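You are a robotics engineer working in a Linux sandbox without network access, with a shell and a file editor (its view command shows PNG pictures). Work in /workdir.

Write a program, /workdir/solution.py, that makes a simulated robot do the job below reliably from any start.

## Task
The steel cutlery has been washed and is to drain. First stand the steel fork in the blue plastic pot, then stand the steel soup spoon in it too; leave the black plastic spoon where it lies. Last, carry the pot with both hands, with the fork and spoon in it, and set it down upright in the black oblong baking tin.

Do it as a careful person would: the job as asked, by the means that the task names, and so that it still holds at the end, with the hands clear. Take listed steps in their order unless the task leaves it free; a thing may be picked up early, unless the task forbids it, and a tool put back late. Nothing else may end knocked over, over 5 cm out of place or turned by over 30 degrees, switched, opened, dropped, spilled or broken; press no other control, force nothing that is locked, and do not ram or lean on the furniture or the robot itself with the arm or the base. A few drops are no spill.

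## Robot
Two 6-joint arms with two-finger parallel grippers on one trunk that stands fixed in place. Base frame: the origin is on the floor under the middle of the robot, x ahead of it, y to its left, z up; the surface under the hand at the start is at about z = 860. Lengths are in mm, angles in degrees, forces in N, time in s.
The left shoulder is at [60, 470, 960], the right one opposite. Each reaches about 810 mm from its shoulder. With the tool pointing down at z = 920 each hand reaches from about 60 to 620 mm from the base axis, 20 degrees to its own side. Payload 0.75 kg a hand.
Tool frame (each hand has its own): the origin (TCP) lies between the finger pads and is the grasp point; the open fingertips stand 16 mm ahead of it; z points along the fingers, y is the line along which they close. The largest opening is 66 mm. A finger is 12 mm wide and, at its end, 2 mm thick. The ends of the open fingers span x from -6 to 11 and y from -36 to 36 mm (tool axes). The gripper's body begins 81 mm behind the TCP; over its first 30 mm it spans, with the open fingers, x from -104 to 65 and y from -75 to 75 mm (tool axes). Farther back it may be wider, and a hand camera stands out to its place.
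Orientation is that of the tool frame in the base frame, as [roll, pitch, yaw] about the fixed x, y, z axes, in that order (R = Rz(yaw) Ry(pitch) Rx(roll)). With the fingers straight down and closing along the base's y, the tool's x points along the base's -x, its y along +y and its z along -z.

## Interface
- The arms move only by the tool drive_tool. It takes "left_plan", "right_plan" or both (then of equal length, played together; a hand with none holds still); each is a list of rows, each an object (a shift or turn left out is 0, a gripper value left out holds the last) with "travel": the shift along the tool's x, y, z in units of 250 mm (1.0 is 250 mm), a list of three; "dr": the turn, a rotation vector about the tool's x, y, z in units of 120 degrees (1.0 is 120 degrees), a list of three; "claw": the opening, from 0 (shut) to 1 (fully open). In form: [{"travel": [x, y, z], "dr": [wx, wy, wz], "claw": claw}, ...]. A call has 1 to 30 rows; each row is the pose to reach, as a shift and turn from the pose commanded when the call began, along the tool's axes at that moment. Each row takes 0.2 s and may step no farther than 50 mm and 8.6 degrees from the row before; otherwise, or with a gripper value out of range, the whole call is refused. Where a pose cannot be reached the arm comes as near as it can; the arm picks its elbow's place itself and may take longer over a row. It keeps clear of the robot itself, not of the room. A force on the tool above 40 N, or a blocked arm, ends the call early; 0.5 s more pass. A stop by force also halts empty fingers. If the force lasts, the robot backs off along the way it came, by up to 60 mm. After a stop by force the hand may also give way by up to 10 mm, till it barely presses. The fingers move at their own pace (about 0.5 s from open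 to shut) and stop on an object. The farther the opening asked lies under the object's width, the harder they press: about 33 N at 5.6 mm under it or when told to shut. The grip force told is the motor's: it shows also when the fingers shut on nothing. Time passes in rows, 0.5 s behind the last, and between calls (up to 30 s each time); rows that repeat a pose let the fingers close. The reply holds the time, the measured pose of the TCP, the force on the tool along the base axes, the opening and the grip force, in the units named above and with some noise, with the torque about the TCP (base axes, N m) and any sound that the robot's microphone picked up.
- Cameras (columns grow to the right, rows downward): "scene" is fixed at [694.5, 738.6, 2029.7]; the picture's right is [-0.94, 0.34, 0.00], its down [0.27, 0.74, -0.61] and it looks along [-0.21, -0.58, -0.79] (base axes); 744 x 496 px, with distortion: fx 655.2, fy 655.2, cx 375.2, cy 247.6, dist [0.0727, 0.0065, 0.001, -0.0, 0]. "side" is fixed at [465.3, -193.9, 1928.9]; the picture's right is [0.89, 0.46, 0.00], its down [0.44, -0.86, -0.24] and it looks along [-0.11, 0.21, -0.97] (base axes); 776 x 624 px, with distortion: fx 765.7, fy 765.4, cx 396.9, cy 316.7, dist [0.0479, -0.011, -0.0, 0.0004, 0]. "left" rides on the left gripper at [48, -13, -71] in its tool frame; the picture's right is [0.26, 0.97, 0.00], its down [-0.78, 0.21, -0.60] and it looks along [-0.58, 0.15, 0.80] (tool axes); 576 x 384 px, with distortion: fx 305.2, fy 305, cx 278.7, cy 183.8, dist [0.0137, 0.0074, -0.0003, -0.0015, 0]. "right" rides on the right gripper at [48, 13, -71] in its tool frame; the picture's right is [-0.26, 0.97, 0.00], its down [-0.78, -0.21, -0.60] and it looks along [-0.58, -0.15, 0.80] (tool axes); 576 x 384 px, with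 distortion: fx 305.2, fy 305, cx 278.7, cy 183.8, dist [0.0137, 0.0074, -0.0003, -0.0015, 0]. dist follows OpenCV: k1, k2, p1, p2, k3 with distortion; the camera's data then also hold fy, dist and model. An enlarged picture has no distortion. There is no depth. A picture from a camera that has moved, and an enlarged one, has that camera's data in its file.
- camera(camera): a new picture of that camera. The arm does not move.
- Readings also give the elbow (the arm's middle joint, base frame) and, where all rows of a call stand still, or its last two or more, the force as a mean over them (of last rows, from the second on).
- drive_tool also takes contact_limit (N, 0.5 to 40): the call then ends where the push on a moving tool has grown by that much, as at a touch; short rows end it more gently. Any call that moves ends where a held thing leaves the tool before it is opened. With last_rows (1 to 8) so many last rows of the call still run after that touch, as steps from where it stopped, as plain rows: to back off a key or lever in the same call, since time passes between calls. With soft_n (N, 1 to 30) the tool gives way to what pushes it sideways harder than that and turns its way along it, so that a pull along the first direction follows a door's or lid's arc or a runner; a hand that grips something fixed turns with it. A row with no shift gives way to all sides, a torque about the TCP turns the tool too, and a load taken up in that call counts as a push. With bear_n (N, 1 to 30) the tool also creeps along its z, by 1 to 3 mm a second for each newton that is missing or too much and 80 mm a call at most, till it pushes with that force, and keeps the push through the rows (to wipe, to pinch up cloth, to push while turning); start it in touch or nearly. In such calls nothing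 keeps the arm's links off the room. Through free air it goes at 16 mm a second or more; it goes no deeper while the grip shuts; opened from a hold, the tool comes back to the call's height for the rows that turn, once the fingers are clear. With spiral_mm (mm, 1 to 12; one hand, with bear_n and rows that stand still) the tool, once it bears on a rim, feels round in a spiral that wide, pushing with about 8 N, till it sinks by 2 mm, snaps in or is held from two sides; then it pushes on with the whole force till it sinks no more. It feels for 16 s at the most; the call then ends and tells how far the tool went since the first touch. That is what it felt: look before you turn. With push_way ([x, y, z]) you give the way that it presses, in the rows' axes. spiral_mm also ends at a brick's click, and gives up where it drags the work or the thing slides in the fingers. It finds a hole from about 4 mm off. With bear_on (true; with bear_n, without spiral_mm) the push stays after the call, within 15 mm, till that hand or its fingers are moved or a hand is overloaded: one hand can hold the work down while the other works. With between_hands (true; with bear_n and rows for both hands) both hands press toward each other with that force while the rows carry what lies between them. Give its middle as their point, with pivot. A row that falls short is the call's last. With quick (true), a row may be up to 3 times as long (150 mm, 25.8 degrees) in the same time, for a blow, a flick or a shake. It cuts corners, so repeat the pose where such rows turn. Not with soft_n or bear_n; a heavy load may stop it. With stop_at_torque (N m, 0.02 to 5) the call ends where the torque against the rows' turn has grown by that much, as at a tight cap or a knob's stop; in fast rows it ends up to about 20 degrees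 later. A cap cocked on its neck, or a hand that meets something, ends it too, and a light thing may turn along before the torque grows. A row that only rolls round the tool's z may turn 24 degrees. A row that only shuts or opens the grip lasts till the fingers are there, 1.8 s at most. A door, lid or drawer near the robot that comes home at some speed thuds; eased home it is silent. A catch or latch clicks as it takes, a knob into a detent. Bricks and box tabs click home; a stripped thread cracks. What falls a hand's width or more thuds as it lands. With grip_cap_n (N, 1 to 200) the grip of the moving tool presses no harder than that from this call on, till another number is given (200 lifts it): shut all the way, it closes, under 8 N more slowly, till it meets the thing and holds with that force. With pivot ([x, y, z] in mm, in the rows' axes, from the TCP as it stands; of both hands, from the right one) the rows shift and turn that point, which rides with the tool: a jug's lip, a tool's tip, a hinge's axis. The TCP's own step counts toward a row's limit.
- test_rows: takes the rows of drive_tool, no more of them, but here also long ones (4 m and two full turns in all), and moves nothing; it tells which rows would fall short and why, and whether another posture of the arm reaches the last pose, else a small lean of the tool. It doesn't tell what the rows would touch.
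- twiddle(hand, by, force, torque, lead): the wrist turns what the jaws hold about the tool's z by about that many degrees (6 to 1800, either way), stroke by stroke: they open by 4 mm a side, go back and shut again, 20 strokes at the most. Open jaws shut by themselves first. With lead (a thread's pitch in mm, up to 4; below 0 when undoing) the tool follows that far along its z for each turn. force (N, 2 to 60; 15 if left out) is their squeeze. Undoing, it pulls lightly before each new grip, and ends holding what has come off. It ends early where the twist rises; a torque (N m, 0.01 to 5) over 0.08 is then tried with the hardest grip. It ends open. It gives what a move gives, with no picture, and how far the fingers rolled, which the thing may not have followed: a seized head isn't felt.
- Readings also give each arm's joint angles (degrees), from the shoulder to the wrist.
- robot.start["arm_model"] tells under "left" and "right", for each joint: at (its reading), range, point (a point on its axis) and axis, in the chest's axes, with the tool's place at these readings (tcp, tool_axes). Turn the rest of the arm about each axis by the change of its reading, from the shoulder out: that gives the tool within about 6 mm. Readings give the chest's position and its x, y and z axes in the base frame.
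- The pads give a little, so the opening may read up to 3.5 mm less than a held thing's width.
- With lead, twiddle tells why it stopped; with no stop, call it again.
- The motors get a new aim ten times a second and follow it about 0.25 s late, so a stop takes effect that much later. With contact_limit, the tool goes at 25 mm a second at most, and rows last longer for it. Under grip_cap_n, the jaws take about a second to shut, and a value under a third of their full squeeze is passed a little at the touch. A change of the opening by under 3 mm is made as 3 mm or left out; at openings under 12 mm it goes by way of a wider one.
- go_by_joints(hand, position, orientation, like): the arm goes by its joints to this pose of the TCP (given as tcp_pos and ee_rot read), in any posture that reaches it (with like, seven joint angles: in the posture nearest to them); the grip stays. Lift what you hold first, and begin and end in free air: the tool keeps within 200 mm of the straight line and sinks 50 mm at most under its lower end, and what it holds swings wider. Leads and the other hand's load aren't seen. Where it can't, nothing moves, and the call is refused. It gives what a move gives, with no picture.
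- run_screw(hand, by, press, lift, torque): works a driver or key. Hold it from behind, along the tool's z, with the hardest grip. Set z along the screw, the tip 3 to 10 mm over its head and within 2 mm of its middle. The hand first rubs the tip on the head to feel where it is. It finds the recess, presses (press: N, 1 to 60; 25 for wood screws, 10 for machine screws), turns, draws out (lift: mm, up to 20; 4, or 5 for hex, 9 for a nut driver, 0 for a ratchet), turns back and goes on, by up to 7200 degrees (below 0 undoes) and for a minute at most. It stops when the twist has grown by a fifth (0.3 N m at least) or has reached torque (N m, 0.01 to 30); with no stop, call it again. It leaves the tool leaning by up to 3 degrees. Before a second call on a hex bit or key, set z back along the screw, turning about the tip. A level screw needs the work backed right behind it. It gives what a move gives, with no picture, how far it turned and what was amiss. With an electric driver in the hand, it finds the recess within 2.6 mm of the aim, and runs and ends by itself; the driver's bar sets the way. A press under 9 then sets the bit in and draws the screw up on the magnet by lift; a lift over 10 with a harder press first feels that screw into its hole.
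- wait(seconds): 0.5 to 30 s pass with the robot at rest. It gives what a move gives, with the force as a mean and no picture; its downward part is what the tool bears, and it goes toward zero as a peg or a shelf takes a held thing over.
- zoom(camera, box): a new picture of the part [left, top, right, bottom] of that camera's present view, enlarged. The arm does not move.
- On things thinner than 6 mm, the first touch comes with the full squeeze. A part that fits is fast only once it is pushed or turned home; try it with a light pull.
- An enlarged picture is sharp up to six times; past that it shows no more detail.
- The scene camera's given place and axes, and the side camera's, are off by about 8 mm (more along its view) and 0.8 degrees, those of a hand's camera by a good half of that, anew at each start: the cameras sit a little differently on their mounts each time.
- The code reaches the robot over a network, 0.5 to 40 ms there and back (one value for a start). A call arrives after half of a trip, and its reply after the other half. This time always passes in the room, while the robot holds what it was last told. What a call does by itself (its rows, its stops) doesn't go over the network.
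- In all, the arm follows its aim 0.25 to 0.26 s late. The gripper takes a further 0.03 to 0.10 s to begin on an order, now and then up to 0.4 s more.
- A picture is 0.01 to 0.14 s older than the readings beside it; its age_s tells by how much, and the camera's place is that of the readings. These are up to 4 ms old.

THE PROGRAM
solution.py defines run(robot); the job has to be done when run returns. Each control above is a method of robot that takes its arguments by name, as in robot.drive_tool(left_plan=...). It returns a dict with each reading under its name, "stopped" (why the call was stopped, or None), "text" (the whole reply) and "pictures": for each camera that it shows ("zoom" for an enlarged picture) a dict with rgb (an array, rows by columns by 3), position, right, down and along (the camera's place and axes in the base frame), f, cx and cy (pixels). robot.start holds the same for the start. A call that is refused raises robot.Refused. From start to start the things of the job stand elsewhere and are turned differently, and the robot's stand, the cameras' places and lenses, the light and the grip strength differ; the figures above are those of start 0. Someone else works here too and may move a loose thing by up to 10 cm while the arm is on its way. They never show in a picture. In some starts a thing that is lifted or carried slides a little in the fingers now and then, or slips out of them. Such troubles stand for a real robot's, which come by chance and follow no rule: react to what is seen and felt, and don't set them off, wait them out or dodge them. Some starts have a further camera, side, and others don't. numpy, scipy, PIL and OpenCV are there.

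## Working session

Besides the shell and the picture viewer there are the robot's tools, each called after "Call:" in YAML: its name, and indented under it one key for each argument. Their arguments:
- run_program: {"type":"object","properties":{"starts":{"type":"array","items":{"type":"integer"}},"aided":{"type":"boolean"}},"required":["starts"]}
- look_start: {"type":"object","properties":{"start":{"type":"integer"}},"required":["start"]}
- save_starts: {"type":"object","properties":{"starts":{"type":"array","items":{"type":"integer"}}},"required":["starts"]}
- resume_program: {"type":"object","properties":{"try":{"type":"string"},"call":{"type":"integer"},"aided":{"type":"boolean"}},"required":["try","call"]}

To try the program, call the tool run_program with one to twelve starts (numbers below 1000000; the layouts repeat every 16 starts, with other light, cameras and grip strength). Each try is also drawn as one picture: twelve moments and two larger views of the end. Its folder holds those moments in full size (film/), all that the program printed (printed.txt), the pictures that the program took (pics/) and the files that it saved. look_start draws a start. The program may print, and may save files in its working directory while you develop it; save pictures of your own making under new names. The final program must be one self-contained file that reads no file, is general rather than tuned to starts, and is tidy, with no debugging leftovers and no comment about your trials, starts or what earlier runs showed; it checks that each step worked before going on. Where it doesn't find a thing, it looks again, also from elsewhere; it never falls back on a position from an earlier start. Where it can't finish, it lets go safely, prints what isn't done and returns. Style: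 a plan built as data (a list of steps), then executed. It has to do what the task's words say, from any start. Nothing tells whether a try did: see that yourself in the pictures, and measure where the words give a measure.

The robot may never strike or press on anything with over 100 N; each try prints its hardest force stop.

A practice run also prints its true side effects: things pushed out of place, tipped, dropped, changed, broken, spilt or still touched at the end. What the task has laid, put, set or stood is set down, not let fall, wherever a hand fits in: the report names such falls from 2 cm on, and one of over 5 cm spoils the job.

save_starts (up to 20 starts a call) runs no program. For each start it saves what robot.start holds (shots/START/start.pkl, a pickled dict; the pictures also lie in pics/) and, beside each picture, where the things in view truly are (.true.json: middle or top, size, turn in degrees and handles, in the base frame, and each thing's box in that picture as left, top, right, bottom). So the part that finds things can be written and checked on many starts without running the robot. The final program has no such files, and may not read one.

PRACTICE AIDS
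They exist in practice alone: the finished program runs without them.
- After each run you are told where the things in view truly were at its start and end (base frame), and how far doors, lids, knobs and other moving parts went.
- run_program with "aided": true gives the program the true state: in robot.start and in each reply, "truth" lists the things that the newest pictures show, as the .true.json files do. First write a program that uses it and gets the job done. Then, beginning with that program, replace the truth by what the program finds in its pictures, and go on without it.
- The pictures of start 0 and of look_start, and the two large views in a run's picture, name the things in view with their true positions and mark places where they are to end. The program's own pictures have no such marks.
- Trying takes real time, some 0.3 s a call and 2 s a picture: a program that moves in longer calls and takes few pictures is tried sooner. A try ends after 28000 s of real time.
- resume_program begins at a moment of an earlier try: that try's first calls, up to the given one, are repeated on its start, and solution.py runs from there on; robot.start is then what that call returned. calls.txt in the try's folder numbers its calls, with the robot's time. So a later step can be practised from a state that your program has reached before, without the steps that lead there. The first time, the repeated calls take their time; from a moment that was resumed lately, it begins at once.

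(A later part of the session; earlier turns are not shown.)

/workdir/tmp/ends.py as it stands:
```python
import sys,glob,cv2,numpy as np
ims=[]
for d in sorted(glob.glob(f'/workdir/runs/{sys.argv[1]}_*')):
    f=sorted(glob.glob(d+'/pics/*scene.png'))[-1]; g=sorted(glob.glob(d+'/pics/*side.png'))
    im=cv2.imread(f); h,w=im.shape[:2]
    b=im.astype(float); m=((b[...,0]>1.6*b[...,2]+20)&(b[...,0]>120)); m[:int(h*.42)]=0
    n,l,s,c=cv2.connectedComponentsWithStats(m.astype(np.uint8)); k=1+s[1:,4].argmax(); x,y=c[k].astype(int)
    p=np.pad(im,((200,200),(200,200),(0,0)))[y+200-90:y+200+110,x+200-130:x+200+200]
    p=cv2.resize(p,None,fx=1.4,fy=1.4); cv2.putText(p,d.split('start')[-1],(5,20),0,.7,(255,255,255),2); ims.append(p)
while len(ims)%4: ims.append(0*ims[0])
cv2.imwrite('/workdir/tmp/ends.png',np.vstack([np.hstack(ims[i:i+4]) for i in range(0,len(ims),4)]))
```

View /workdir/tmp/ends.png

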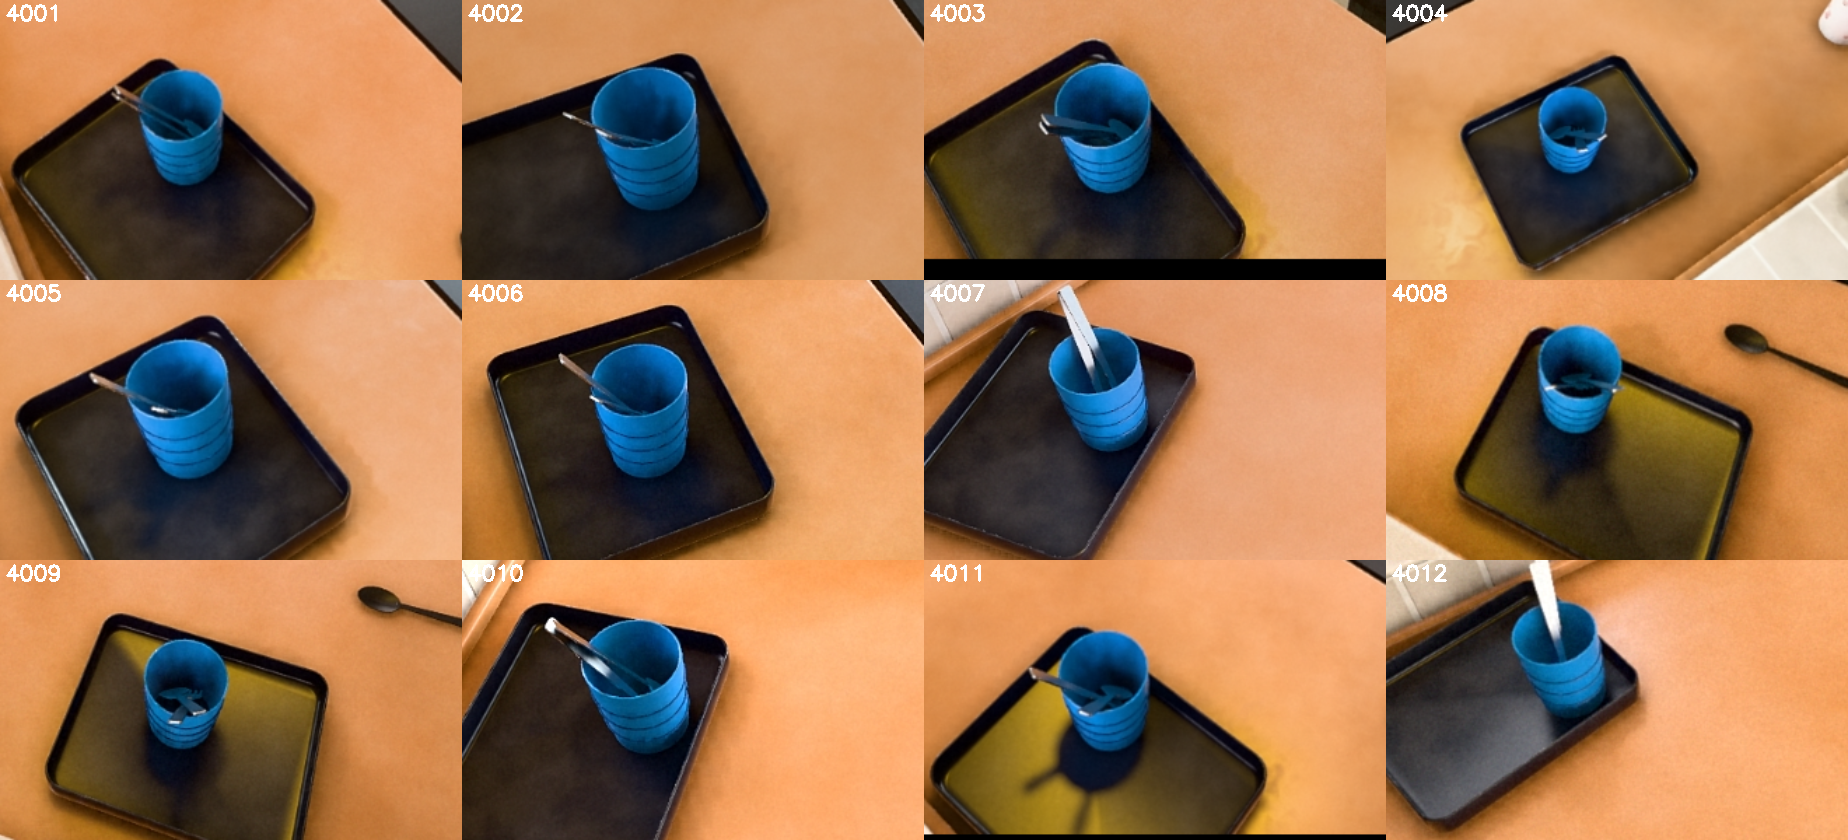

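Call:
run_program:
  starts: [4013,4014,4015,4016,50017,50019,50020,50021,50023,50026,50028,50029]
  aided: false

```text
start 4013: the program ran to its end; ended at 332 s after 269 calls; force stops 0; side effects: none; picture: runs/066_start4013/film.png
truly, at the start (base frame, mm): fork middle [290.0, 156.0, 863.0], turned 10.0 degrees; cutlery pot middle [353.0, 50.0, 918.0], turned -90.0 degrees; soup spoon middle [291.0, -184.0, 863.0], turned -104.0 degrees; pie tin middle [603.0, 39.0, 877.0], turned 86.0 degrees; salad spoon middle [323.0, 350.0, 863.0], turned -90.0 degrees
truly, at the end (base frame, mm): fork middle [607.0, 26.0, 948.0], turned -179.0 degrees; cutlery pot middle [584.0, 25.0, 922.0], turned -90.0 degrees; soup spoon middle [594.0, 42.0, 946.0], turned -142.0 degrees; pie tin middle [603.0, 39.0, 877.0], turned 86.0 degrees; salad spoon middle [323.0, 350.0, 863.0], turned -90.0 degrees
truly, parts that move: utensil drawer slides from 0 (shut) to 351 (open) mm: 0 at the start, 0 to 0 on the way, 0 at the end; cutlery drawer slides from 0 (shut) to 351 (open) mm: 0 at the start, 0 to 0 on the way, 0 at the end
The pot stands in the tin with the fork and the spoon in it.

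start 4014: the program ran to its end; ended at 375 s after 303 calls; force stops 0; side effects: none; picture: runs/066_start4014/film.png
truly, at the start (base frame, mm): fork middle [263.0, 169.0, 863.0], turned -154.0 degrees; cutlery pot middle [366.0, 50.0, 918.0], turned -90.0 degrees; soup spoon middle [313.0, -117.0, 863.0], turned 67.0 degrees; pie tin middle [588.0, 65.0, 877.0], turned 104.0 degrees; salad spoon middle [336.0, 350.0, 863.0], turned -90.0 degrees; drinking bottle cap middle [600.0, 510.0, 1077.0], turned -90.0 degrees
truly, at the end (base frame, mm): fork middle [575.0, 36.0, 946.0], turned 160.0 degrees; cutlery pot middle [553.0, 35.0, 922.0], turned -89.0 degrees; soup spoon middle [569.0, 43.0, 947.0], turned -147.0 degrees; pie tin middle [588.0, 65.0, 877.0], turned 104.0 degrees; salad spoon middle [336.0, 350.0, 863.0], turned -90.0 degrees; mug middle [377.0, 657.0, 905.0], turned -100.0 degrees
truly, parts that move: cutlery drawer slides from 0 (shut) to 351 (open) mm: 0 at the start, 0 to 0 on the way, 0 at the end; utensil drawer slides from 0 (shut) to 351 (open) mm: 0 at the start, 0 to 0 on the way, 0 at the end; towel drawer slides from 0 (shut) to 351 (open) mm: 0 at the start, 0 to 0 on the way, 0 at the end
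Could not take the pot in both hands: the pot is not before the right hand.
The pot stands in the tin with the fork and the spoon in it.

start 4015: the program ran to its end; ended at 306 s after 251 calls; force stops 0; side effects: none; picture: runs/066_start4015/film.png
truly, at the start (base frame, mm): fork middle [289.0, 191.0, 863.0], turned -169.0 degrees; cutlery pot middle [386.0, -48.0, 918.0], turned -153.0 degrees; soup spoon middle [244.0, 46.0, 863.0], turned 77.0 degrees; pie tin middle [611.0, -80.0, 877.0], turned -95.0 degrees; salad spoon middle [347.0, 350.0, 863.0], turned -90.0 degrees
truly, at the end (base frame, mm): fork middle [606.0, -39.0, 950.0], turned 159.0 degrees; cutlery pot middle [581.0, -29.0, 922.0], turned -156.0 degrees; soup spoon middle [601.0, -28.0, 945.0], turned 178.0 degrees; pie tin middle [611.0, -80.0, 877.0], turned -95.0 degrees; salad spoon middle [347.0, 350.0, 863.0], turned -90.0 degrees
truly, parts that move: cutlery drawer slides from 0 (shut) to 351 (open) mm: 0 at the start, 0 to 0 on the way, 0 at the end; utensil drawer slides from 0 (shut) to 351 (open) mm: 0 at the start, 0 to 0 on the way, 0 at the end
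The pot stands in the tin with the fork and the spoon in it.

start 4016: the program ran to its end; ended at 333 s after 274 calls; force stops 0; side effects: none; picture: runs/066_start4016/film.png
truly, at the start (base frame, mm): fork middle [294.0, 180.0, 863.0], turned -90.0 degrees; cutlery pot middle [372.0, 57.0, 918.0], turned -92.0 degrees; soup spoon middle [368.0, -143.0, 863.0], turned -97.0 degrees; pie tin middle [631.0, 47.0, 877.0], turned 99.0 degrees; salad spoon middle [324.0, 350.0, 863.0], turned -90.0 degrees
truly, at the end (base frame, mm): fork middle [625.0, 41.0, 948.0], turned 176.0 degrees; cutlery pot middle [601.0, 42.0, 922.0], turned -95.0 degrees; soup spoon middle [615.0, 54.0, 946.0], turned -156.0 degrees; pie tin middle [631.0, 47.0, 877.0], turned 99.0 degrees; salad spoon middle [324.0, 350.0, 863.0], turned -90.0 degrees
The pot stands in the tin with the fork and the spoon in it.

start 50017: the program ran to its end; ended at 335 s after 277 calls; force stops 0; side effects: none; picture: runs/066_start50017/film.png
truly, at the start (base frame, mm): fork middle [273.0, 229.0, 863.0], turned 102.0 degrees; cutlery pot middle [374.0, 100.0, 918.0], turned -90.0 degrees; soup spoon middle [275.0, -124.0, 863.0], turned -107.0 degrees; pie tin middle [620.0, 81.0, 877.0], turned 101.0 degrees; salad spoon middle [344.0, 400.0, 863.0], turned -90.0 degrees
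truly, at the end (base frame, mm): fork middle [605.0, 44.0, 948.0], turned 156.0 degrees; cutlery pot middle [582.0, 54.0, 922.0], turned -103.0 degrees; soup spoon middle [595.0, 40.0, 946.0], turned 151.0 degrees; pie tin middle [620.0, 81.0, 877.0], turned 101.0 degrees; salad spoon middle [344.0, 400.0, 863.0], turned -90.0 degrees
The pot stands in the tin with the fork and the spoon in it.

start 50019: the program ran to its end; ended at 425 s after 368 calls; force stops 0; side effects: none; picture: runs/066_start50019/film.png
truly, at the start (base frame, mm): fork middle [309.0, 127.0, 863.0], turned 104.0 degrees; cutlery pot middle [302.0, -37.0, 918.0], turned -100.0 degrees; soup spoon middle [366.0, -187.0, 863.0], turned -35.0 degrees; pie tin middle [646.0, -33.0, 877.0], turned 78.0 degrees; salad spoon middle [380.0, 300.0, 863.0], turned -90.0 degrees
truly, at the end (base frame, mm): fork middle [617.0, -20.0, 948.0], turned -178.0 degrees; cutlery pot middle [592.0, -21.0, 922.0], turned -102.0 degrees; soup spoon middle [608.0, -24.0, 947.0], turned 174.0 degrees; pie tin middle [646.0, -33.0, 877.0], turned 78.0 degrees; salad spoon middle [380.0, 300.0, 863.0], turned -90.0 degrees
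truly, parts that move: utensil drawer slides from 0 (shut) to 351 (open) mm: 0 at the start, 0 to 0 on the way, 0 at the end
Could not pick up the fork: stopped in row 6 (left hand): the held thing left the tool; the commanded pose is now the measured one.
Could not stand the fork in the pot: the fork is not in the hand.
Could not pick up the spoon: stopped in row 7 (right hand): the held thing left the tool; the commanded pose is now the measured one.
Could not stand the spoon in the pot: the spoon is not in the hand.
The pot stands in the tin with the fork and the spoon in it.

start 50020: the program ran to its end; ended at 304 s after 260 calls; force stops 0; side effects: none; picture: runs/066_start50020/film.png
truly, at the start (base frame, mm): fork middle [304.0, 112.0, 863.0], turned -4.0 degrees; cutlery pot middle [356.0, 0.0, 918.0], turned -90.0 degrees; soup spoon middle [311.0, -199.0, 863.0], turned -2.0 degrees; pie tin middle [554.0, -65.0, 877.0], turned -95.0 degrees; drinking bottle cap middle [600.0, 460.0, 1077.0], turned -90.0 degrees; mug middle [377.0, 607.0, 905.0], turned -100.0 degrees; salad spoon middle [326.0, 300.0, 863.0], turned -90.0 degrees; drinking bottle middle [600.0, 460.0, 977.0], turned -90.0 degrees; glass middle [500.0, 675.0, 918.0], turned -90.0 degrees; sponge middle [345.0, 795.0, 878.0]
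truly, at the end (base frame, mm): fork middle [556.0, -61.0, 945.0], turned 159.0 degrees; cutlery pot middle [535.0, -61.0, 922.0], turned -89.0 degrees; soup spoon middle [551.0, -61.0, 947.0], turned -171.0 degrees; pie tin middle [554.0, -65.0, 877.0], turned -95.0 degrees; salad spoon middle [326.0, 300.0, 863.0], turned -90.0 degrees; mug middle [377.0, 607.0, 905.0], turned -100.0 degrees
truly, parts that move: utensil drawer slides from 0 (shut) to 351 (open) mm: 0 at the start, 0 to 0 on the way, 0 at the end; cutlery drawer slides from 0 (shut) to 351 (open) mm: 0 at the start, 0 to 0 on the way, 0 at the end
The pot stands in the tin with the fork and the spoon in it.

start 50021: the program ran to its end; ended at 316 s after 274 calls; force stops 0; side effects: none; picture: runs/066_start50021/film.png
truly, at the start (base frame, mm): fork middle [364.0, 225.0, 863.0], turned -12.0 degrees; cutlery pot middle [265.0, 132.0, 918.0], turned -4.0 degrees; soup spoon middle [309.0, -162.0, 863.0], turned 174.0 degrees; pie tin middle [571.0, 24.0, 877.0], turned -86.0 degrees; salad spoon middle [324.0, 400.0, 863.0], turned -90.0 degrees
truly, at the end (base frame, mm): fork middle [577.0, 52.0, 945.0], turned 169.0 degrees; cutlery pot middle [556.0, 48.0, 922.0], turned -7.0 degrees; soup spoon middle [565.0, 66.0, 945.0], turned -128.0 degrees; pie tin middle [571.0, 24.0, 877.0], turned -86.0 degrees; salad spoon middle [324.0, 400.0, 863.0], turned -90.0 degrees
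truly, parts that move: cutlery drawer slides from 0 (shut) to 351 (open) mm: 0 at the start, 0 to 0 on the way, 0 at the end; utensil drawer slides from 0 (shut) to 351 (open) mm: 0 at the start, 0 to 0 on the way, 0 at the end
The pot stands in the tin with the fork and the spoon in it.

start 50023: the program ran to its end; ended at 445 s after 364 calls; force stops 0; side effects: none; picture: runs/066_start50023/film.png
truly, at the start (base frame, mm): fork middle [281.0, 168.0, 863.0], turned -171.0 degrees; cutlery pot middle [353.0, 50.0, 918.0], turned -90.0 degrees; soup spoon middle [319.0, -172.0, 863.0], turned -15.0 degrees; pie tin middle [596.0, 170.0, 877.0], turned -67.0 degrees; salad spoon middle [323.0, 350.0, 863.0], turned -90.0 degrees
truly, at the end (base frame, mm): fork middle [587.0, 82.0, 945.0], turned 126.0 degrees; cutlery pot middle [572.0, 95.0, 922.0], turned -92.0 degrees; soup spoon middle [578.0, 73.0, 948.0], turned 143.0 degrees; pie tin middle [596.0, 170.0, 877.0], turned -67.0 degrees; salad spoon middle [323.0, 350.0, 863.0], turned -90.0 degrees
truly, parts that move: cutlery drawer slides from 0 (shut) to 351 (open) mm: 0 at the start, 0 to 0 on the way, 0 at the end; utensil drawer slides from 0 (shut) to 351 (open) mm: 0 at the start, 0 to 0 on the way, 0 at the end
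Could not pick up the fork: the fork is no longer under the hand.
Could not pick up the fork: no hand can get at the handle.
The pot stands in the tin with the fork and the spoon in it.

start 50026: the program ran to its end; ended at 316 s after 273 calls; force stops 0; side effects: none; picture: runs/066_start50026/film.png
truly, at the start (base frame, mm): fork middle [303.0, 180.0, 863.0], turned -90.0 degrees; cutlery pot middle [386.0, 129.0, 918.0], turned -17.0 degrees; soup spoon middle [427.0, -106.0, 863.0], turned 92.0 degrees; pie tin middle [605.0, 119.0, 877.0], turned -90.0 degrees; salad spoon middle [333.0, 350.0, 863.0], turned -90.0 degrees; drinking bottle cap middle [600.0, 510.0, 1077.0], turned -90.0 degrees
truly, at the end (base frame, mm): fork middle [568.0, 84.0, 945.0], turned -177.0 degrees; cutlery pot middle [548.0, 77.0, 922.0], turned -17.0 degrees; soup spoon middle [571.0, 70.0, 949.0], turned -162.0 degrees; pie tin middle [605.0, 119.0, 877.0], turned -90.0 degrees; salad spoon middle [333.0, 350.0, 863.0], turned -90.0 degrees
The pot stands in the tin with the fork and the spoon in it.

start 50028: the program ran to its end; ended at 299 s after 269 calls; force stops 0; side effects: none; picture: runs/066_start50028/film.png
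truly, at the start (base frame, mm): fork middle [294.0, 230.0, 863.0], turned -90.0 degrees; cutlery pot middle [381.0, 177.0, 918.0], turned -123.0 degrees; soup spoon middle [271.0, -64.0, 863.0], turned -112.0 degrees; pie tin middle [632.0, 204.0, 877.0], turned -82.0 degrees; salad spoon middle [324.0, 400.0, 863.0], turned -90.0 degrees
truly, at the end (base frame, mm): fork middle [615.0, 113.0, 948.0], turned 154.0 degrees; cutlery pot middle [592.0, 121.0, 922.0], turned -137.0 degrees; soup spoon middle [607.0, 113.0, 947.0], turned 162.0 degrees; pie tin middle [632.0, 204.0, 877.0], turned -82.0 degrees; salad spoon middle [324.0, 400.0, 863.0], turned -90.0 degrees
The pot stands in the tin with the fork and the spoon in it.

start 50029: the program ran to its end; ended at 341 s after 280 calls; force stops 0; side effects: none; picture: runs/066_start50029/film.png
truly, at the start (base frame, mm): fork middle [290.0, 156.0, 863.0], turned 10.0 degrees; cutlery pot middle [353.0, 50.0, 918.0], turned -90.0 degrees; soup spoon middle [291.0, -184.0, 863.0], turned -104.0 degrees; pie tin middle [603.0, 39.0, 877.0], turned 86.0 degrees; salad spoon middle [323.0, 350.0, 863.0], turned -90.0 degrees
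truly, at the end (base frame, mm): fork middle [589.0, 19.0, 946.0], turned 150.0 degrees; cutlery pot middle [566.0, 20.0, 922.0], turned -92.0 degrees; soup spoon middle [583.0, 28.0, 945.0], turned -162.0 degrees; pie tin middle [603.0, 39.0, 877.0], turned 86.0 degrees; salad spoon middle [323.0, 350.0, 863.0], turned -90.0 degrees
truly, parts that move: utensil drawer slides from 0 (shut) to 351 (open) mm: 0 at the start, 0 to 0 on the way, 0 at the end; cutlery drawer slides from 0 (shut) to 351 (open) mm: 0 at the start, 0 to 0 on the way, 0 at the end
Could not pick up the fork: the fork is no longer under the hand.
The pot stands in the tin with the fork and the spoon in it.
```

```bash
cd /workdir && python3 tmp/ends.py 066
```

```text
(no output)
```

View /workdir/tmp/ends.png

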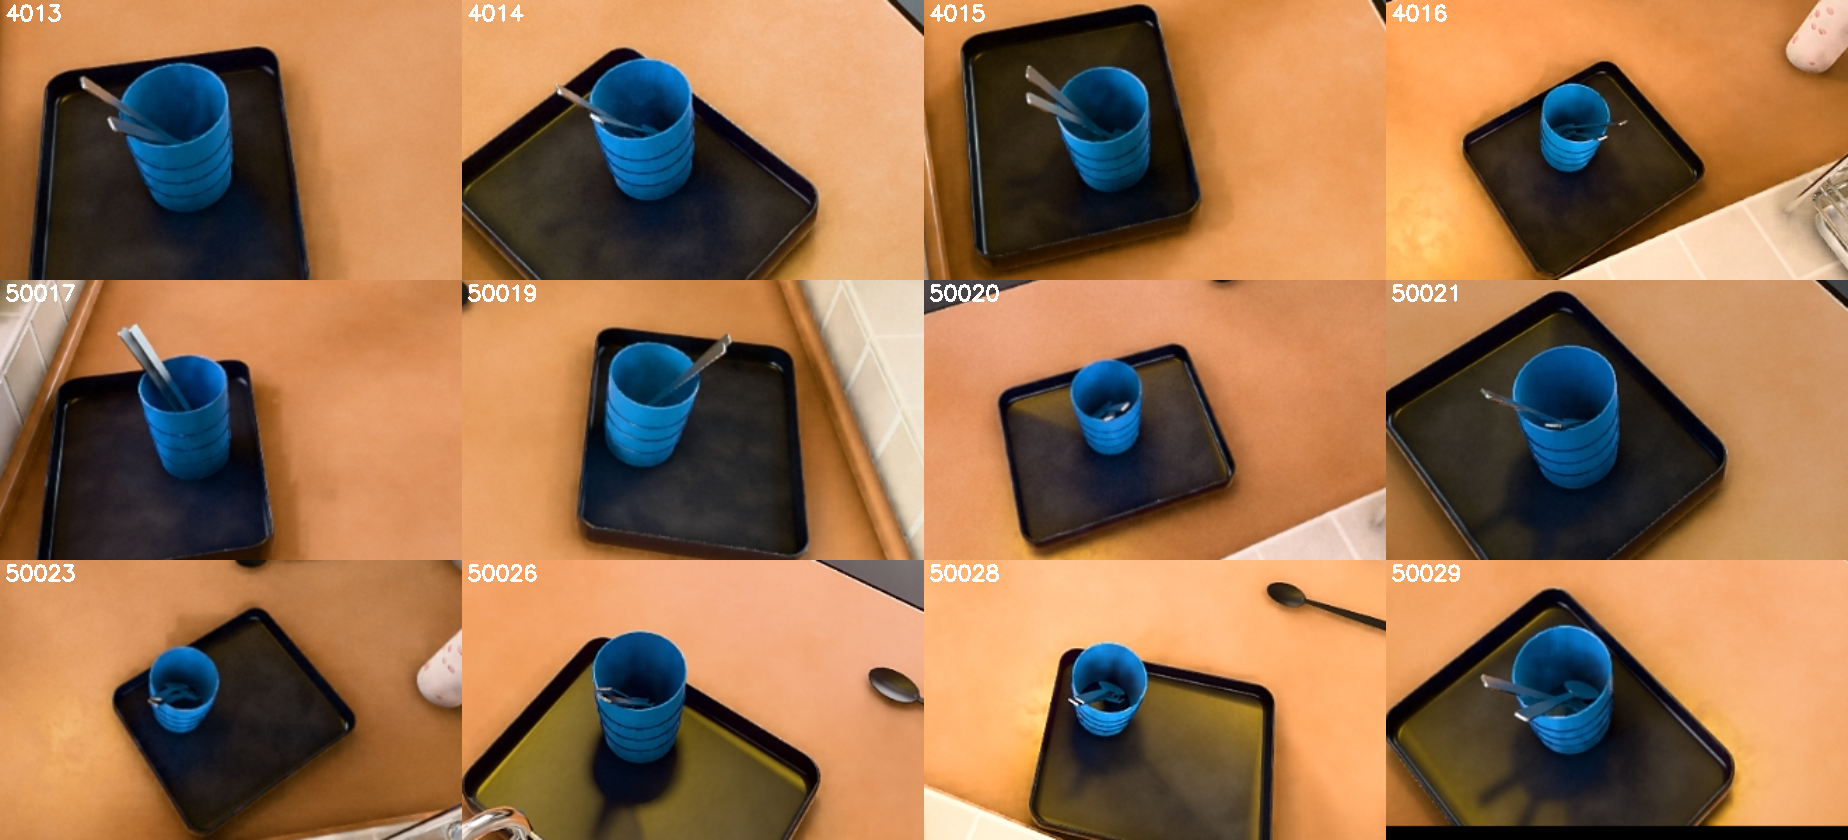

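View /workdir/runs/066_start50023/film.png

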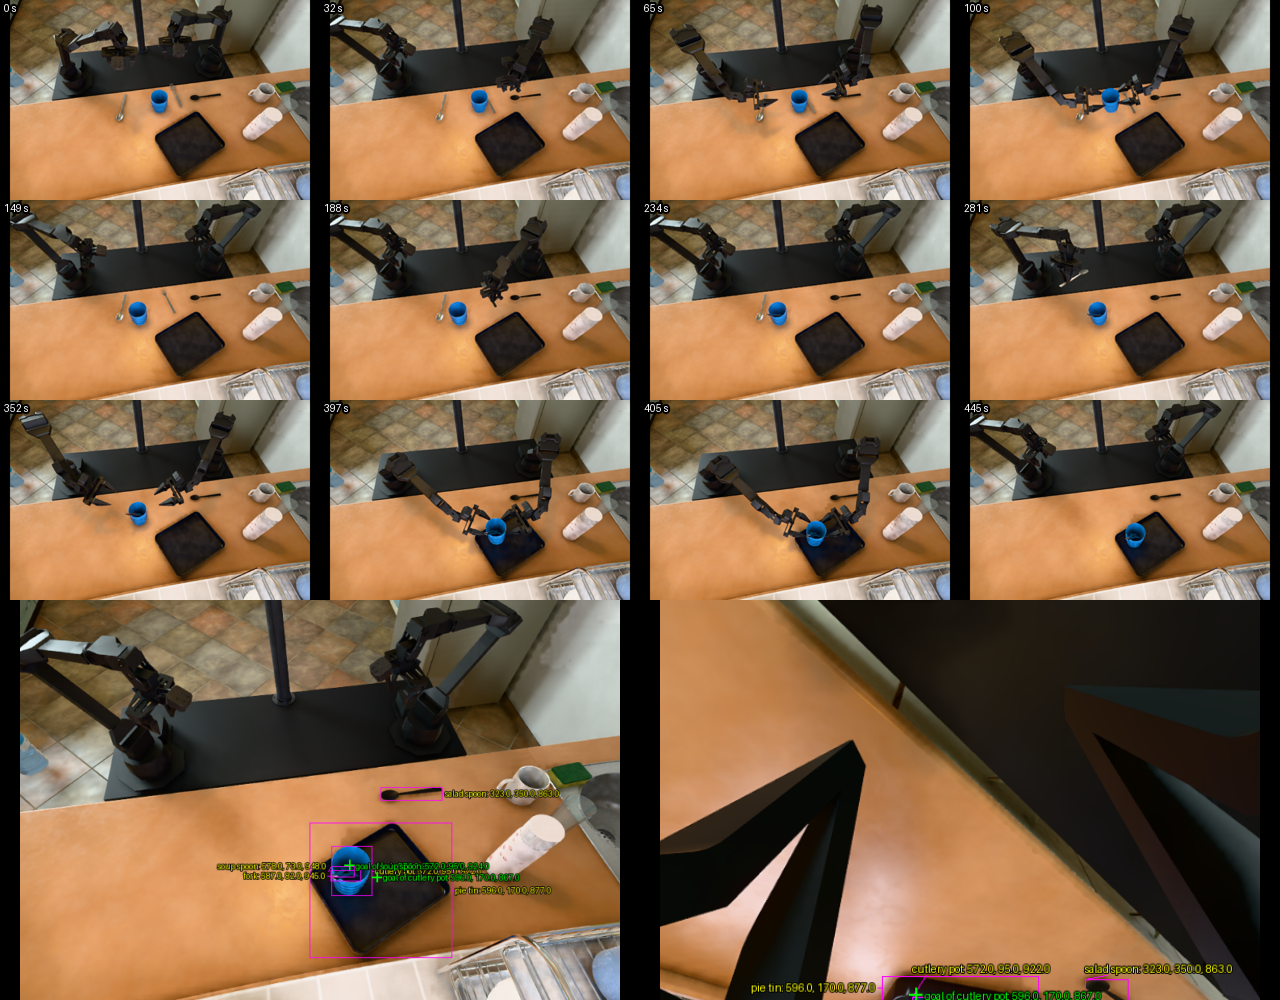

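Call:
run_program:
  starts: [777001,777002,777003,777004,777005,777006,777007,777008,777009,777010,777011,777012]
  aided: false

```text
start 777001: the program ran to its end; ended at 348 s after 284 calls; force stops 0; side effects: none; picture: runs/067_start777001/film.png
truly, at the start (base frame, mm): fork middle [294.0, 180.0, 863.0], turned -90.0 degrees; cutlery pot middle [387.0, 103.0, 918.0], turned 108.0 degrees; soup spoon middle [369.0, -168.0, 863.0], turned -95.0 degrees; pie tin middle [594.0, 80.0, 877.0], turned -90.0 degrees; salad spoon middle [324.0, 350.0, 863.0], turned -90.0 degrees
truly, at the end (base frame, mm): fork middle [580.0, 67.0, 946.0], turned 178.0 degrees; cutlery pot middle [560.0, 61.0, 922.0], turned 108.0 degrees; soup spoon middle [572.0, 70.0, 947.0], turned -144.0 degrees; pie tin middle [594.0, 80.0, 877.0], turned -90.0 degrees; salad spoon middle [324.0, 350.0, 863.0], turned -90.0 degrees
Could not pick up the fork: the fork is no longer under the hand.
The pot stands in the tin with the fork and the spoon in it.

start 777002: the program ran to its end; ended at 321 s after 266 calls; force stops 0; side effects: none; picture: runs/067_start777002/film.png
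truly, at the start (base frame, mm): fork middle [303.0, 180.0, 863.0], turned -90.0 degrees; cutlery pot middle [386.0, 129.0, 918.0], turned -17.0 degrees; soup spoon middle [427.0, -106.0, 863.0], turned 92.0 degrees; pie tin middle [605.0, 119.0, 877.0], turned -90.0 degrees; salad spoon middle [333.0, 350.0, 863.0], turned -90.0 degrees
truly, at the end (base frame, mm): fork middle [587.0, 66.0, 945.0], turned 178.0 degrees; cutlery pot middle [567.0, 56.0, 922.0], turned -17.0 degrees; soup spoon middle [588.0, 50.0, 948.0], turned -167.0 degrees; pie tin middle [605.0, 119.0, 877.0], turned -90.0 degrees; salad spoon middle [333.0, 350.0, 863.0], turned -90.0 degrees
The pot stands in the tin with the fork and the spoon in it.

start 777003: the program ran to its end; ended at 338 s after 297 calls; force stops 0; side effects: none; picture: runs/067_start777003/film.png
truly, at the start (base frame, mm): fork middle [288.0, 234.0, 863.0], turned -28.0 degrees; cutlery pot middle [275.0, 99.0, 918.0], turned 23.0 degrees; soup spoon middle [320.0, -155.0, 863.0], turned 169.0 degrees; pie tin middle [636.0, 95.0, 877.0], turned -88.0 degrees; salad spoon middle [352.0, 400.0, 863.0], turned -90.0 degrees
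truly, at the end (base frame, mm): fork middle [603.0, 68.0, 946.0], turned 146.0 degrees; cutlery pot middle [581.0, 72.0, 922.0], turned 6.0 degrees; soup spoon middle [597.0, 86.0, 945.0], turned -151.0 degrees; pie tin middle [636.0, 95.0, 877.0], turned -88.0 degrees; salad spoon middle [352.0, 400.0, 863.0], turned -90.0 degrees
truly, parts that move: cutlery drawer slides from 0 (shut) to 351 (open) mm: 0 at the start, 0 to 0 on the way, 0 at the end; utensil drawer slides from 0 (shut) to 351 (open) mm: 0 at the start, 0 to 0 on the way, 0 at the end
Could not pick up the fork: the fork is no longer under the hand.
The pot stands in the tin with the fork and the spoon in it.

start 777004: the program ran to its end; ended at 304 s after 277 calls; force stops 0; side effects: none; picture: runs/067_start777004/film.png
truly, at the start (base frame, mm): fork middle [294.0, 230.0, 863.0], turned -90.0 degrees; cutlery pot middle [381.0, 177.0, 918.0], turned -123.0 degrees; soup spoon middle [271.0, -64.0, 863.0], turned -112.0 degrees; pie tin middle [632.0, 204.0, 877.0], turned -82.0 degrees; salad spoon middle [324.0, 400.0, 863.0], turned -90.0 degrees; drinking bottle cap middle [600.0, 560.0, 1077.0], turned -90.0 degrees; drinking bottle middle [600.0, 560.0, 977.0], turned -90.0 degrees
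truly, at the end (base frame, mm): fork middle [617.0, 108.0, 948.0], turned 155.0 degrees; cutlery pot middle [594.0, 118.0, 922.0], turned -139.0 degrees; soup spoon middle [610.0, 111.0, 947.0], turned 160.0 degrees; pie tin middle [632.0, 204.0, 877.0], turned -82.0 degrees; salad spoon middle [324.0, 400.0, 863.0], turned -90.0 degrees
truly, parts that move: cutlery drawer slides from 0 (shut) to 351 (open) mm: 0 at the start, 0 to 0 on the way, 0 at the end; utensil drawer slides from 0 (shut) to 351 (open) mm: 0 at the start, 0 to 0 on the way, 0 at the end
The pot stands in the tin with the fork and the spoon in it.

start 777005: the program ran to its end; ended at 331 s after 271 calls; force stops 0; side effects: none; picture: runs/067_start777005/film.png
truly, at the start (base frame, mm): fork middle [290.0, 156.0, 863.0], turned 10.0 degrees; cutlery pot middle [353.0, 50.0, 918.0], turned -90.0 degrees; soup spoon middle [291.0, -184.0, 863.0], turned -104.0 degrees; pie tin middle [603.0, 39.0, 877.0], turned 86.0 degrees; salad spoon middle [323.0, 350.0, 863.0], turned -90.0 degrees
truly, at the end (base frame, mm): fork middle [608.0, 43.0, 948.0], turned 174.0 degrees; cutlery pot middle [587.0, 38.0, 922.0], turned -92.0 degrees; soup spoon middle [599.0, 55.0, 946.0], turned -144.0 degrees; pie tin middle [603.0, 39.0, 877.0], turned 86.0 degrees; salad spoon middle [323.0, 350.0, 863.0], turned -90.0 degrees
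truly, parts that move: utensil drawer slides from 0 (shut) to 351 (open) mm: 0 at the start, 0 to 0 on the way, 0 at the end; cutlery drawer slides from 0 (shut) to 351 (open) mm: 0 at the start, 0 to 0 on the way, 0 at the end
The pot stands in the tin with the fork and the spoon in it.

start 777006: the program ran to its end; ended at 453 s after 350 calls; force stops 0; side effects: none; picture: runs/067_start777006/film.png
truly, at the start (base frame, mm): fork middle [263.0, 169.0, 863.0], turned -154.0 degrees; cutlery pot middle [366.0, 50.0, 918.0], turned -90.0 degrees; soup spoon middle [313.0, -117.0, 863.0], turned 67.0 degrees; pie tin middle [588.0, 65.0, 877.0], turned 104.0 degrees; salad spoon middle [336.0, 350.0, 863.0], turned -90.0 degrees; drinking bottle cap middle [600.0, 510.0, 1077.0], turned -90.0 degrees
truly, at the end (base frame, mm): fork middle [565.0, 62.0, 945.0], turned -174.0 degrees; cutlery pot middle [546.0, 55.0, 922.0], turned -80.0 degrees; soup spoon middle [574.0, 50.0, 952.0], turned -149.0 degrees; pie tin middle [588.0, 65.0, 877.0], turned 105.0 degrees; salad spoon middle [336.0, 350.0, 863.0], turned -90.0 degrees
Could not pick up the spoon: the spoon is not where it was seen.
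Could not pick up the spoon: the spoon is not where it was seen.
Could not pick up the spoon: the spoon is not where it was seen.
Could not pick up the spoon: the spoon is not where it was seen.
Could not pick up the spoon: the spoon is not where it was seen.
Could not pick up the spoon: the spoon is not where it was seen.
Could not pick up the spoon: the spoon is not where it was seen.
Could not pick up the spoon: the spoon is not where it was seen.
Could not stand the spoon in the pot: the pot is not under the hand.
The pot stands in the tin with the fork and the spoon in it.

start 777007: the program ran to its end; ended at 311 s after 251 calls; force stops 0; side effects: none; picture: runs/067_start777007/film.png
truly, at the start (base frame, mm): fork middle [289.0, 191.0, 863.0], turned -169.0 degrees; cutlery pot middle [386.0, -48.0, 918.0], turned -153.0 degrees; soup spoon middle [244.0, 46.0, 863.0], turned 77.0 degrees; pie tin middle [611.0, -80.0, 877.0], turned -95.0 degrees; salad spoon middle [347.0, 350.0, 863.0], turned -90.0 degrees
truly, at the end (base frame, mm): fork middle [595.0, -65.0, 946.0], turned 169.0 degrees; cutlery pot middle [577.0, -56.0, 922.0], turned -155.0 degrees; soup spoon middle [596.0, -55.0, 947.0], turned 162.0 degrees; pie tin middle [611.0, -80.0, 877.0], turned -95.0 degrees; salad spoon middle [347.0, 350.0, 863.0], turned -90.0 degrees
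truly, parts that move: cutlery drawer slides from 0 (shut) to 351 (open) mm: 0 at the start, 0 to 0 on the way, 0 at the end; utensil drawer slides from 0 (shut) to 351 (open) mm: 0 at the start, 0 to 0 on the way, 0 at the end
The pot stands in the tin with the fork and the spoon in it.

start 777008: the program ran to its end; ended at 331 s after 268 calls; force stops 0; side effects: none; picture: runs/067_start777008/film.png
truly, at the start (base frame, mm): fork middle [294.0, 180.0, 863.0], turned -90.0 degrees; cutlery pot middle [372.0, 57.0, 918.0], turned -92.0 degrees; soup spoon middle [368.0, -143.0, 863.0], turned -97.0 degrees; pie tin middle [631.0, 47.0, 877.0], turned 99.0 degrees; salad spoon middle [324.0, 350.0, 863.0], turned -90.0 degrees; drinking bottle cap middle [600.0, 510.0, 1077.0], turned -90.0 degrees
truly, at the end (base frame, mm): fork middle [604.0, 23.0, 946.0], turned 164.0 degrees; cutlery pot middle [582.0, 18.0, 922.0], turned -94.0 degrees; soup spoon middle [595.0, 35.0, 945.0], turned -143.0 degrees; pie tin middle [631.0, 47.0, 877.0], turned 99.0 degrees; salad spoon middle [324.0, 350.0, 863.0], turned -90.0 degrees
The pot stands in the tin with the fork and the spoon in it.

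start 777009: the program ran to its end; ended at 344 s after 295 calls; force stops 0; side effects: none; picture: runs/067_start777009/film.png
truly, at the start (base frame, mm): fork middle [273.0, 229.0, 863.0], turned 102.0 degrees; cutlery pot middle [374.0, 100.0, 918.0], turned -90.0 degrees; soup spoon middle [275.0, -124.0, 863.0], turned -107.0 degrees; pie tin middle [620.0, 81.0, 877.0], turned 101.0 degrees; salad spoon middle [344.0, 400.0, 863.0], turned -90.0 degrees
truly, at the end (base frame, mm): fork middle [603.0, 49.0, 947.0], turned 163.0 degrees; cutlery pot middle [579.0, 52.0, 922.0], turned -90.0 degrees; soup spoon middle [594.0, 42.0, 946.0], turned 156.0 degrees; pie tin middle [620.0, 81.0, 877.0], turned 101.0 degrees; salad spoon middle [344.0, 400.0, 863.0], turned -90.0 degrees
truly, parts that move: utensil drawer slides from 0 (shut) to 351 (open) mm: 0 at the start, 0 to 0 on the way, 0 at the end; cutlery drawer slides from 0 (shut) to 351 (open) mm: 0 at the start, 0 to 0 on the way, 0 at the end
The pot stands in the tin with the fork and the spoon in it.

start 777010: the program ran to its end; ended at 336 s after 278 calls; force stops 0; side effects: none; picture: runs/067_start777010/film.png
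truly, at the start (base frame, mm): fork middle [279.0, 187.0, 863.0], turned -89.0 degrees; cutlery pot middle [376.0, 50.0, 918.0], turned -90.0 degrees; soup spoon middle [276.0, -53.0, 862.0], turned 15.0 degrees; pie tin middle [610.0, 13.0, 877.0], turned 0.0 degrees; salad spoon middle [346.0, 350.0, 863.0], turned -90.0 degrees
truly, at the end (base frame, mm): fork middle [585.0, 6.0, 947.0], turned -174.0 degrees; cutlery pot middle [564.0, -4.0, 922.0], turned -95.0 degrees; soup spoon middle [578.0, 3.0, 948.0], turned -158.0 degrees; pie tin middle [610.0, 13.0, 877.0], turned 0.0 degrees; salad spoon middle [346.0, 350.0, 863.0], turned -90.0 degrees
truly, parts that move: cutlery drawer slides from 0 (shut) to 351 (open) mm: 0 at the start, 0 to 0 on the way, 0 at the end; utensil drawer slides from 0 (shut) to 351 (open) mm: 0 at the start, 0 to 0 on the way, 0 at the end
Could not pick up the fork: the fork is no longer under the hand.
The pot stands in the tin with the fork and the spoon in it.

start 777011: the program ran to its end; ended at 326 s after 281 calls; force stops 0; side effects: none; picture: runs/067_start777011/film.png
truly, at the start (base frame, mm): fork middle [309.0, 127.0, 863.0], turned 104.0 degrees; cutlery pot middle [302.0, -37.0, 918.0], turned -100.0 degrees; soup spoon middle [366.0, -187.0, 863.0], turned -35.0 degrees; pie tin middle [646.0, -33.0, 877.0], turned 78.0 degrees; salad spoon middle [380.0, 300.0, 863.0], turned -90.0 degrees
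truly, at the end (base frame, mm): fork middle [606.0, -55.0, 947.0], turned -157.0 degrees; cutlery pot middle [584.0, -63.0, 922.0], turned -80.0 degrees; soup spoon middle [599.0, -75.0, 946.0], turned 164.0 degrees; pie tin middle [646.0, -33.0, 877.0], turned 78.0 degrees; salad spoon middle [380.0, 300.0, 863.0], turned -90.0 degrees
truly, parts that move: utensil drawer slides from 0 (shut) to 351 (open) mm: 0 at the start, 0 to 0 on the way, 0 at the end
The pot stands in the tin with the fork and the spoon in it.

start 777012: the program ran to its end; ended at 314 s after 263 calls; force stops 0; side effects: none; picture: runs/067_start777012/film.png
truly, at the start (base frame, mm): fork middle [304.0, 112.0, 863.0], turned -4.0 degrees; cutlery pot middle [356.0, 0.0, 918.0], turned -90.0 degrees; soup spoon middle [311.0, -199.0, 863.0], turned -2.0 degrees; pie tin middle [554.0, -65.0, 877.0], turned -95.0 degrees; drinking bottle cap middle [600.0, 460.0, 1077.0], turned -90.0 degrees; mug middle [377.0, 607.0, 905.0], turned -100.0 degrees; salad spoon middle [326.0, 300.0, 863.0], turned -90.0 degrees; drinking bottle middle [600.0, 460.0, 977.0], turned -90.0 degrees; glass middle [500.0, 675.0, 918.0], turned -90.0 degrees; sponge middle [345.0, 795.0, 878.0]
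truly, at the end (base frame, mm): fork middle [555.0, -65.0, 946.0], turned 162.0 degrees; cutlery pot middle [535.0, -64.0, 922.0], turned -90.0 degrees; soup spoon middle [549.0, -63.0, 949.0], turned -173.0 degrees; pie tin middle [554.0, -65.0, 877.0], turned -95.0 degrees; salad spoon middle [326.0, 300.0, 863.0], turned -90.0 degrees; mug middle [377.0, 607.0, 905.0], turned -100.0 degrees
truly, parts that move: utensil drawer slides from 0 (shut) to 351 (open) mm: 0 at the start, 0 to 0 on the way, 0 at the end; cutlery drawer slides from 0 (shut) to 351 (open) mm: 0 at the start, 0 to 0 on the way, 0 at the end
The pot stands in the tin with the fork and the spoon in it.
```

```bash
cd /workdir && ls runs/067_start777006 && ls runs/067_start777006/pics | tr '\n' ' ' | head -c 3000; echo; head -5 runs/067_start777006/calls.txt; grep -n camera runs/067_start777006/calls.txt | sed -n 1,80p | cut -c1-100 | tr '\n' ';'
```

```text
calls.txt
film
film.png
pics
printed.txt
solution.py
000_left.json 000_left.png 000_right.json 000_right.png 000_scene.json 000_scene.png 000_side.json 000_side.png 008_scene.json 008_scene.png 009_side.json 009_side.png 010_zoom.json 010_zoom.png 013_left.json 013_left.png 014_scene.json 014_scene.png 015_side.json 015_side.png 017_left.json 017_left.png 018_scene.json 018_scene.png 019_side.json 019_side.png 021_left.json 021_left.png 044_left.json 044_left.png 046_left.json 046_left.png 049_left.json 049_left.png 051_left.json 051_left.png 071_left.json 071_left.png 080_scene.json 080_scene.png 081_side.json 081_side.png 082_zoom.json 082_zoom.png 083_zoom.json 083_zoom.png 084_zoom.json 084_zoom.png 085_zoom.json 085_zoom.png 086_zoom.json 086_zoom.png 087_zoom.json 087_zoom.png 088_scene.json 088_scene.png 089_side.json 089_side.png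 090_zoom.json 090_zoom.png 093_right.json 093_right.png 098_side.json 098_side.png 099_scene.json 099_scene.png 100_zoom.json 100_zoom.png 102_right.json 102_right.png 107_scene.json 107_scene.png 108_side.json 108_side.png 109_zoom.json 109_zoom.png 111_right.json 111_right.png 115_side.json 115_side.png 116_scene.json 116_scene.png 117_zoom.json 117_zoom.png 119_right.json 119_right.png 124_scene.json 124_scene.png 125_side.json 125_side.png 126_zoom.json 126_zoom.png 128_right.json 128_right.png 133_side.json 133_side.png 134_scene.json 134_scene.png 135_zoom.json 135_zoom.png 137_right.json 137_right.png 141_scene.json 141_scene.png 142_side.json 142_side.png 143_zoom.json 143_zoom.png 145_right.json 145_right.png 150_side.json 150_side.png 151_scene.json 151_scene.png 152_zoom.json 152_zoom.png 154_right.json 154_right.png 159_scene.json 159_scene.png 160_side.json 160_side.png 161_zoom.json 161_zoom.png 163_right.json 163_right.png 164_scene.json 164_scene.png 165_side.json 165_side.png 167_right.json 167_right.png 168_scene.json 168_scene.png 169_side.json 169_side.png 171_right.json 171_right.png 192_right.json 192_right.png 194_right.json 194_right.png 196_right.json 196_right.png 199_right.json 199_right.png 204_scene.json 204_scene.png 205_side.json 205_side.png 207_right.json 207_right.png 210_right.json 210_right.png 213_right.json 213_right.png 215_right.json 215_right.png 244_right.json 244_right.png 252_side.json 252_side.png 253_scene.json 253_scene.png 254_zoom.json 254_zoom.png 255_zoom.json 255_zoom.png 256_zoom.json 256_zoom.png 257_zoom.json 257_zoom.png 258_zoom.json 258_zoom.png 259_zoom.json 259_zoom.png 260_side.json 260_side.png 261_scene.json 261_scene.png 268_side.json 268_side.png 269_scene.json 269_scene.png 271_left.json 271_left.png 272_right.json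 272_right.png 273_side.json 273_side.png 274_scene.json 274_scene.png 276_left.json 276_left.png 277_right.json 277_right.png 279_left.json 279_left.png 280_right.json 280_right.png 289_left.json 289_left.png 290_right.json 290_right.png 292_left.json 292_left.png 293_right.json 293_right.png 296_left.json 296_left.png 297_right.json 297_right.png 299_left.json 299_left.png 300_right.json 
1 6.9 s drive_tool
2 7.7 s go_by_joints
3 14.2 s drive_tool
4 16.6 s drive_tool
5 17.3 s go_by_joints
6:6 17.4 s camera;7:7 17.4 s camera;10:10 24.9 s camera;11:11 26.1 s camera;12:12 26.1 s camera;14:14 28.6 s camera;15:15 29.1 s camera;16:16 29.2 s camera;18:18 31.0 s camera;37:37 53.9 s camera;39:39 57.4 s camera;41:41 61.2 s camera;43:43 64.0 s camera;60:60 81.3 s camera;67:67 96.6 s camera;68:68 96.7 s camera;75:75 101.0 s camera;76:76 101.0 s camera;79:79 106.7 s camera;83:83 113.9 s camera;84:84 113.9 s camera;87:87 119.9 s camera;91:91 127.5 s camera;92:92 127.6 s camera;95:95 133.5 s camera;98:98 139.6 s camera;99:99 139.7 s camera;102:102 145.8 s camera;106:106 153.3 s camera;107:107 153.3 s camera;110:110 159.4 s camera;114:114 166.2 s camera;115:115 166.2 s camera;118:118 172.6 s camera;121:121 178.5 s camera;122:122 178.6 s camera;125:125 184.6 s camera;129:129 191.6 s camera;130:130 191.7 s camera;133:133 198.0 s camera;137:137 205.4 s camera;138:138 205.5 s camera;141:141 212.3 s camera;142:142 215.2 s camera;143:143 215.2 s camera;145:145 218.2 s camera;146:146 219.0 s camera;147:147 219.1 s camera;149:149 220.9 s camera;168:168 243.8 s camera;170:170 251.0 s camera;172:172 255.4 s camera;174:174 258.1 s camera;179:179 269.6 s camera;180:180 269.6 s camera;182:182 272.3 s camera;185:185 280.9 s camera;187:187 284.9 s camera;189:189 287.5 s camera;217:217 315.6 s camera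;224:224 332.3 s camera;225:225 332.4 s camera;232:232 335.1 s camera;233:233 335.1 s camera;239:239 360.1 s camera;240:240 360.1 s camera;242:242 362.8 s camera;243:243 363.3 s camera;244:244 363.8 s camera;245:245 363.9 s camera;247:247 365.7 s camera;248:248 366.2 s camera;250:250 368.3 s camera;251:251 368.7 s camera;260:260 379.8 s camera;261:261 380.2 s camera;263:263 382.0 s camera;264:264 382.4 s camera;266:266 384.2 s camera;267:267 384.6 s camera;
```

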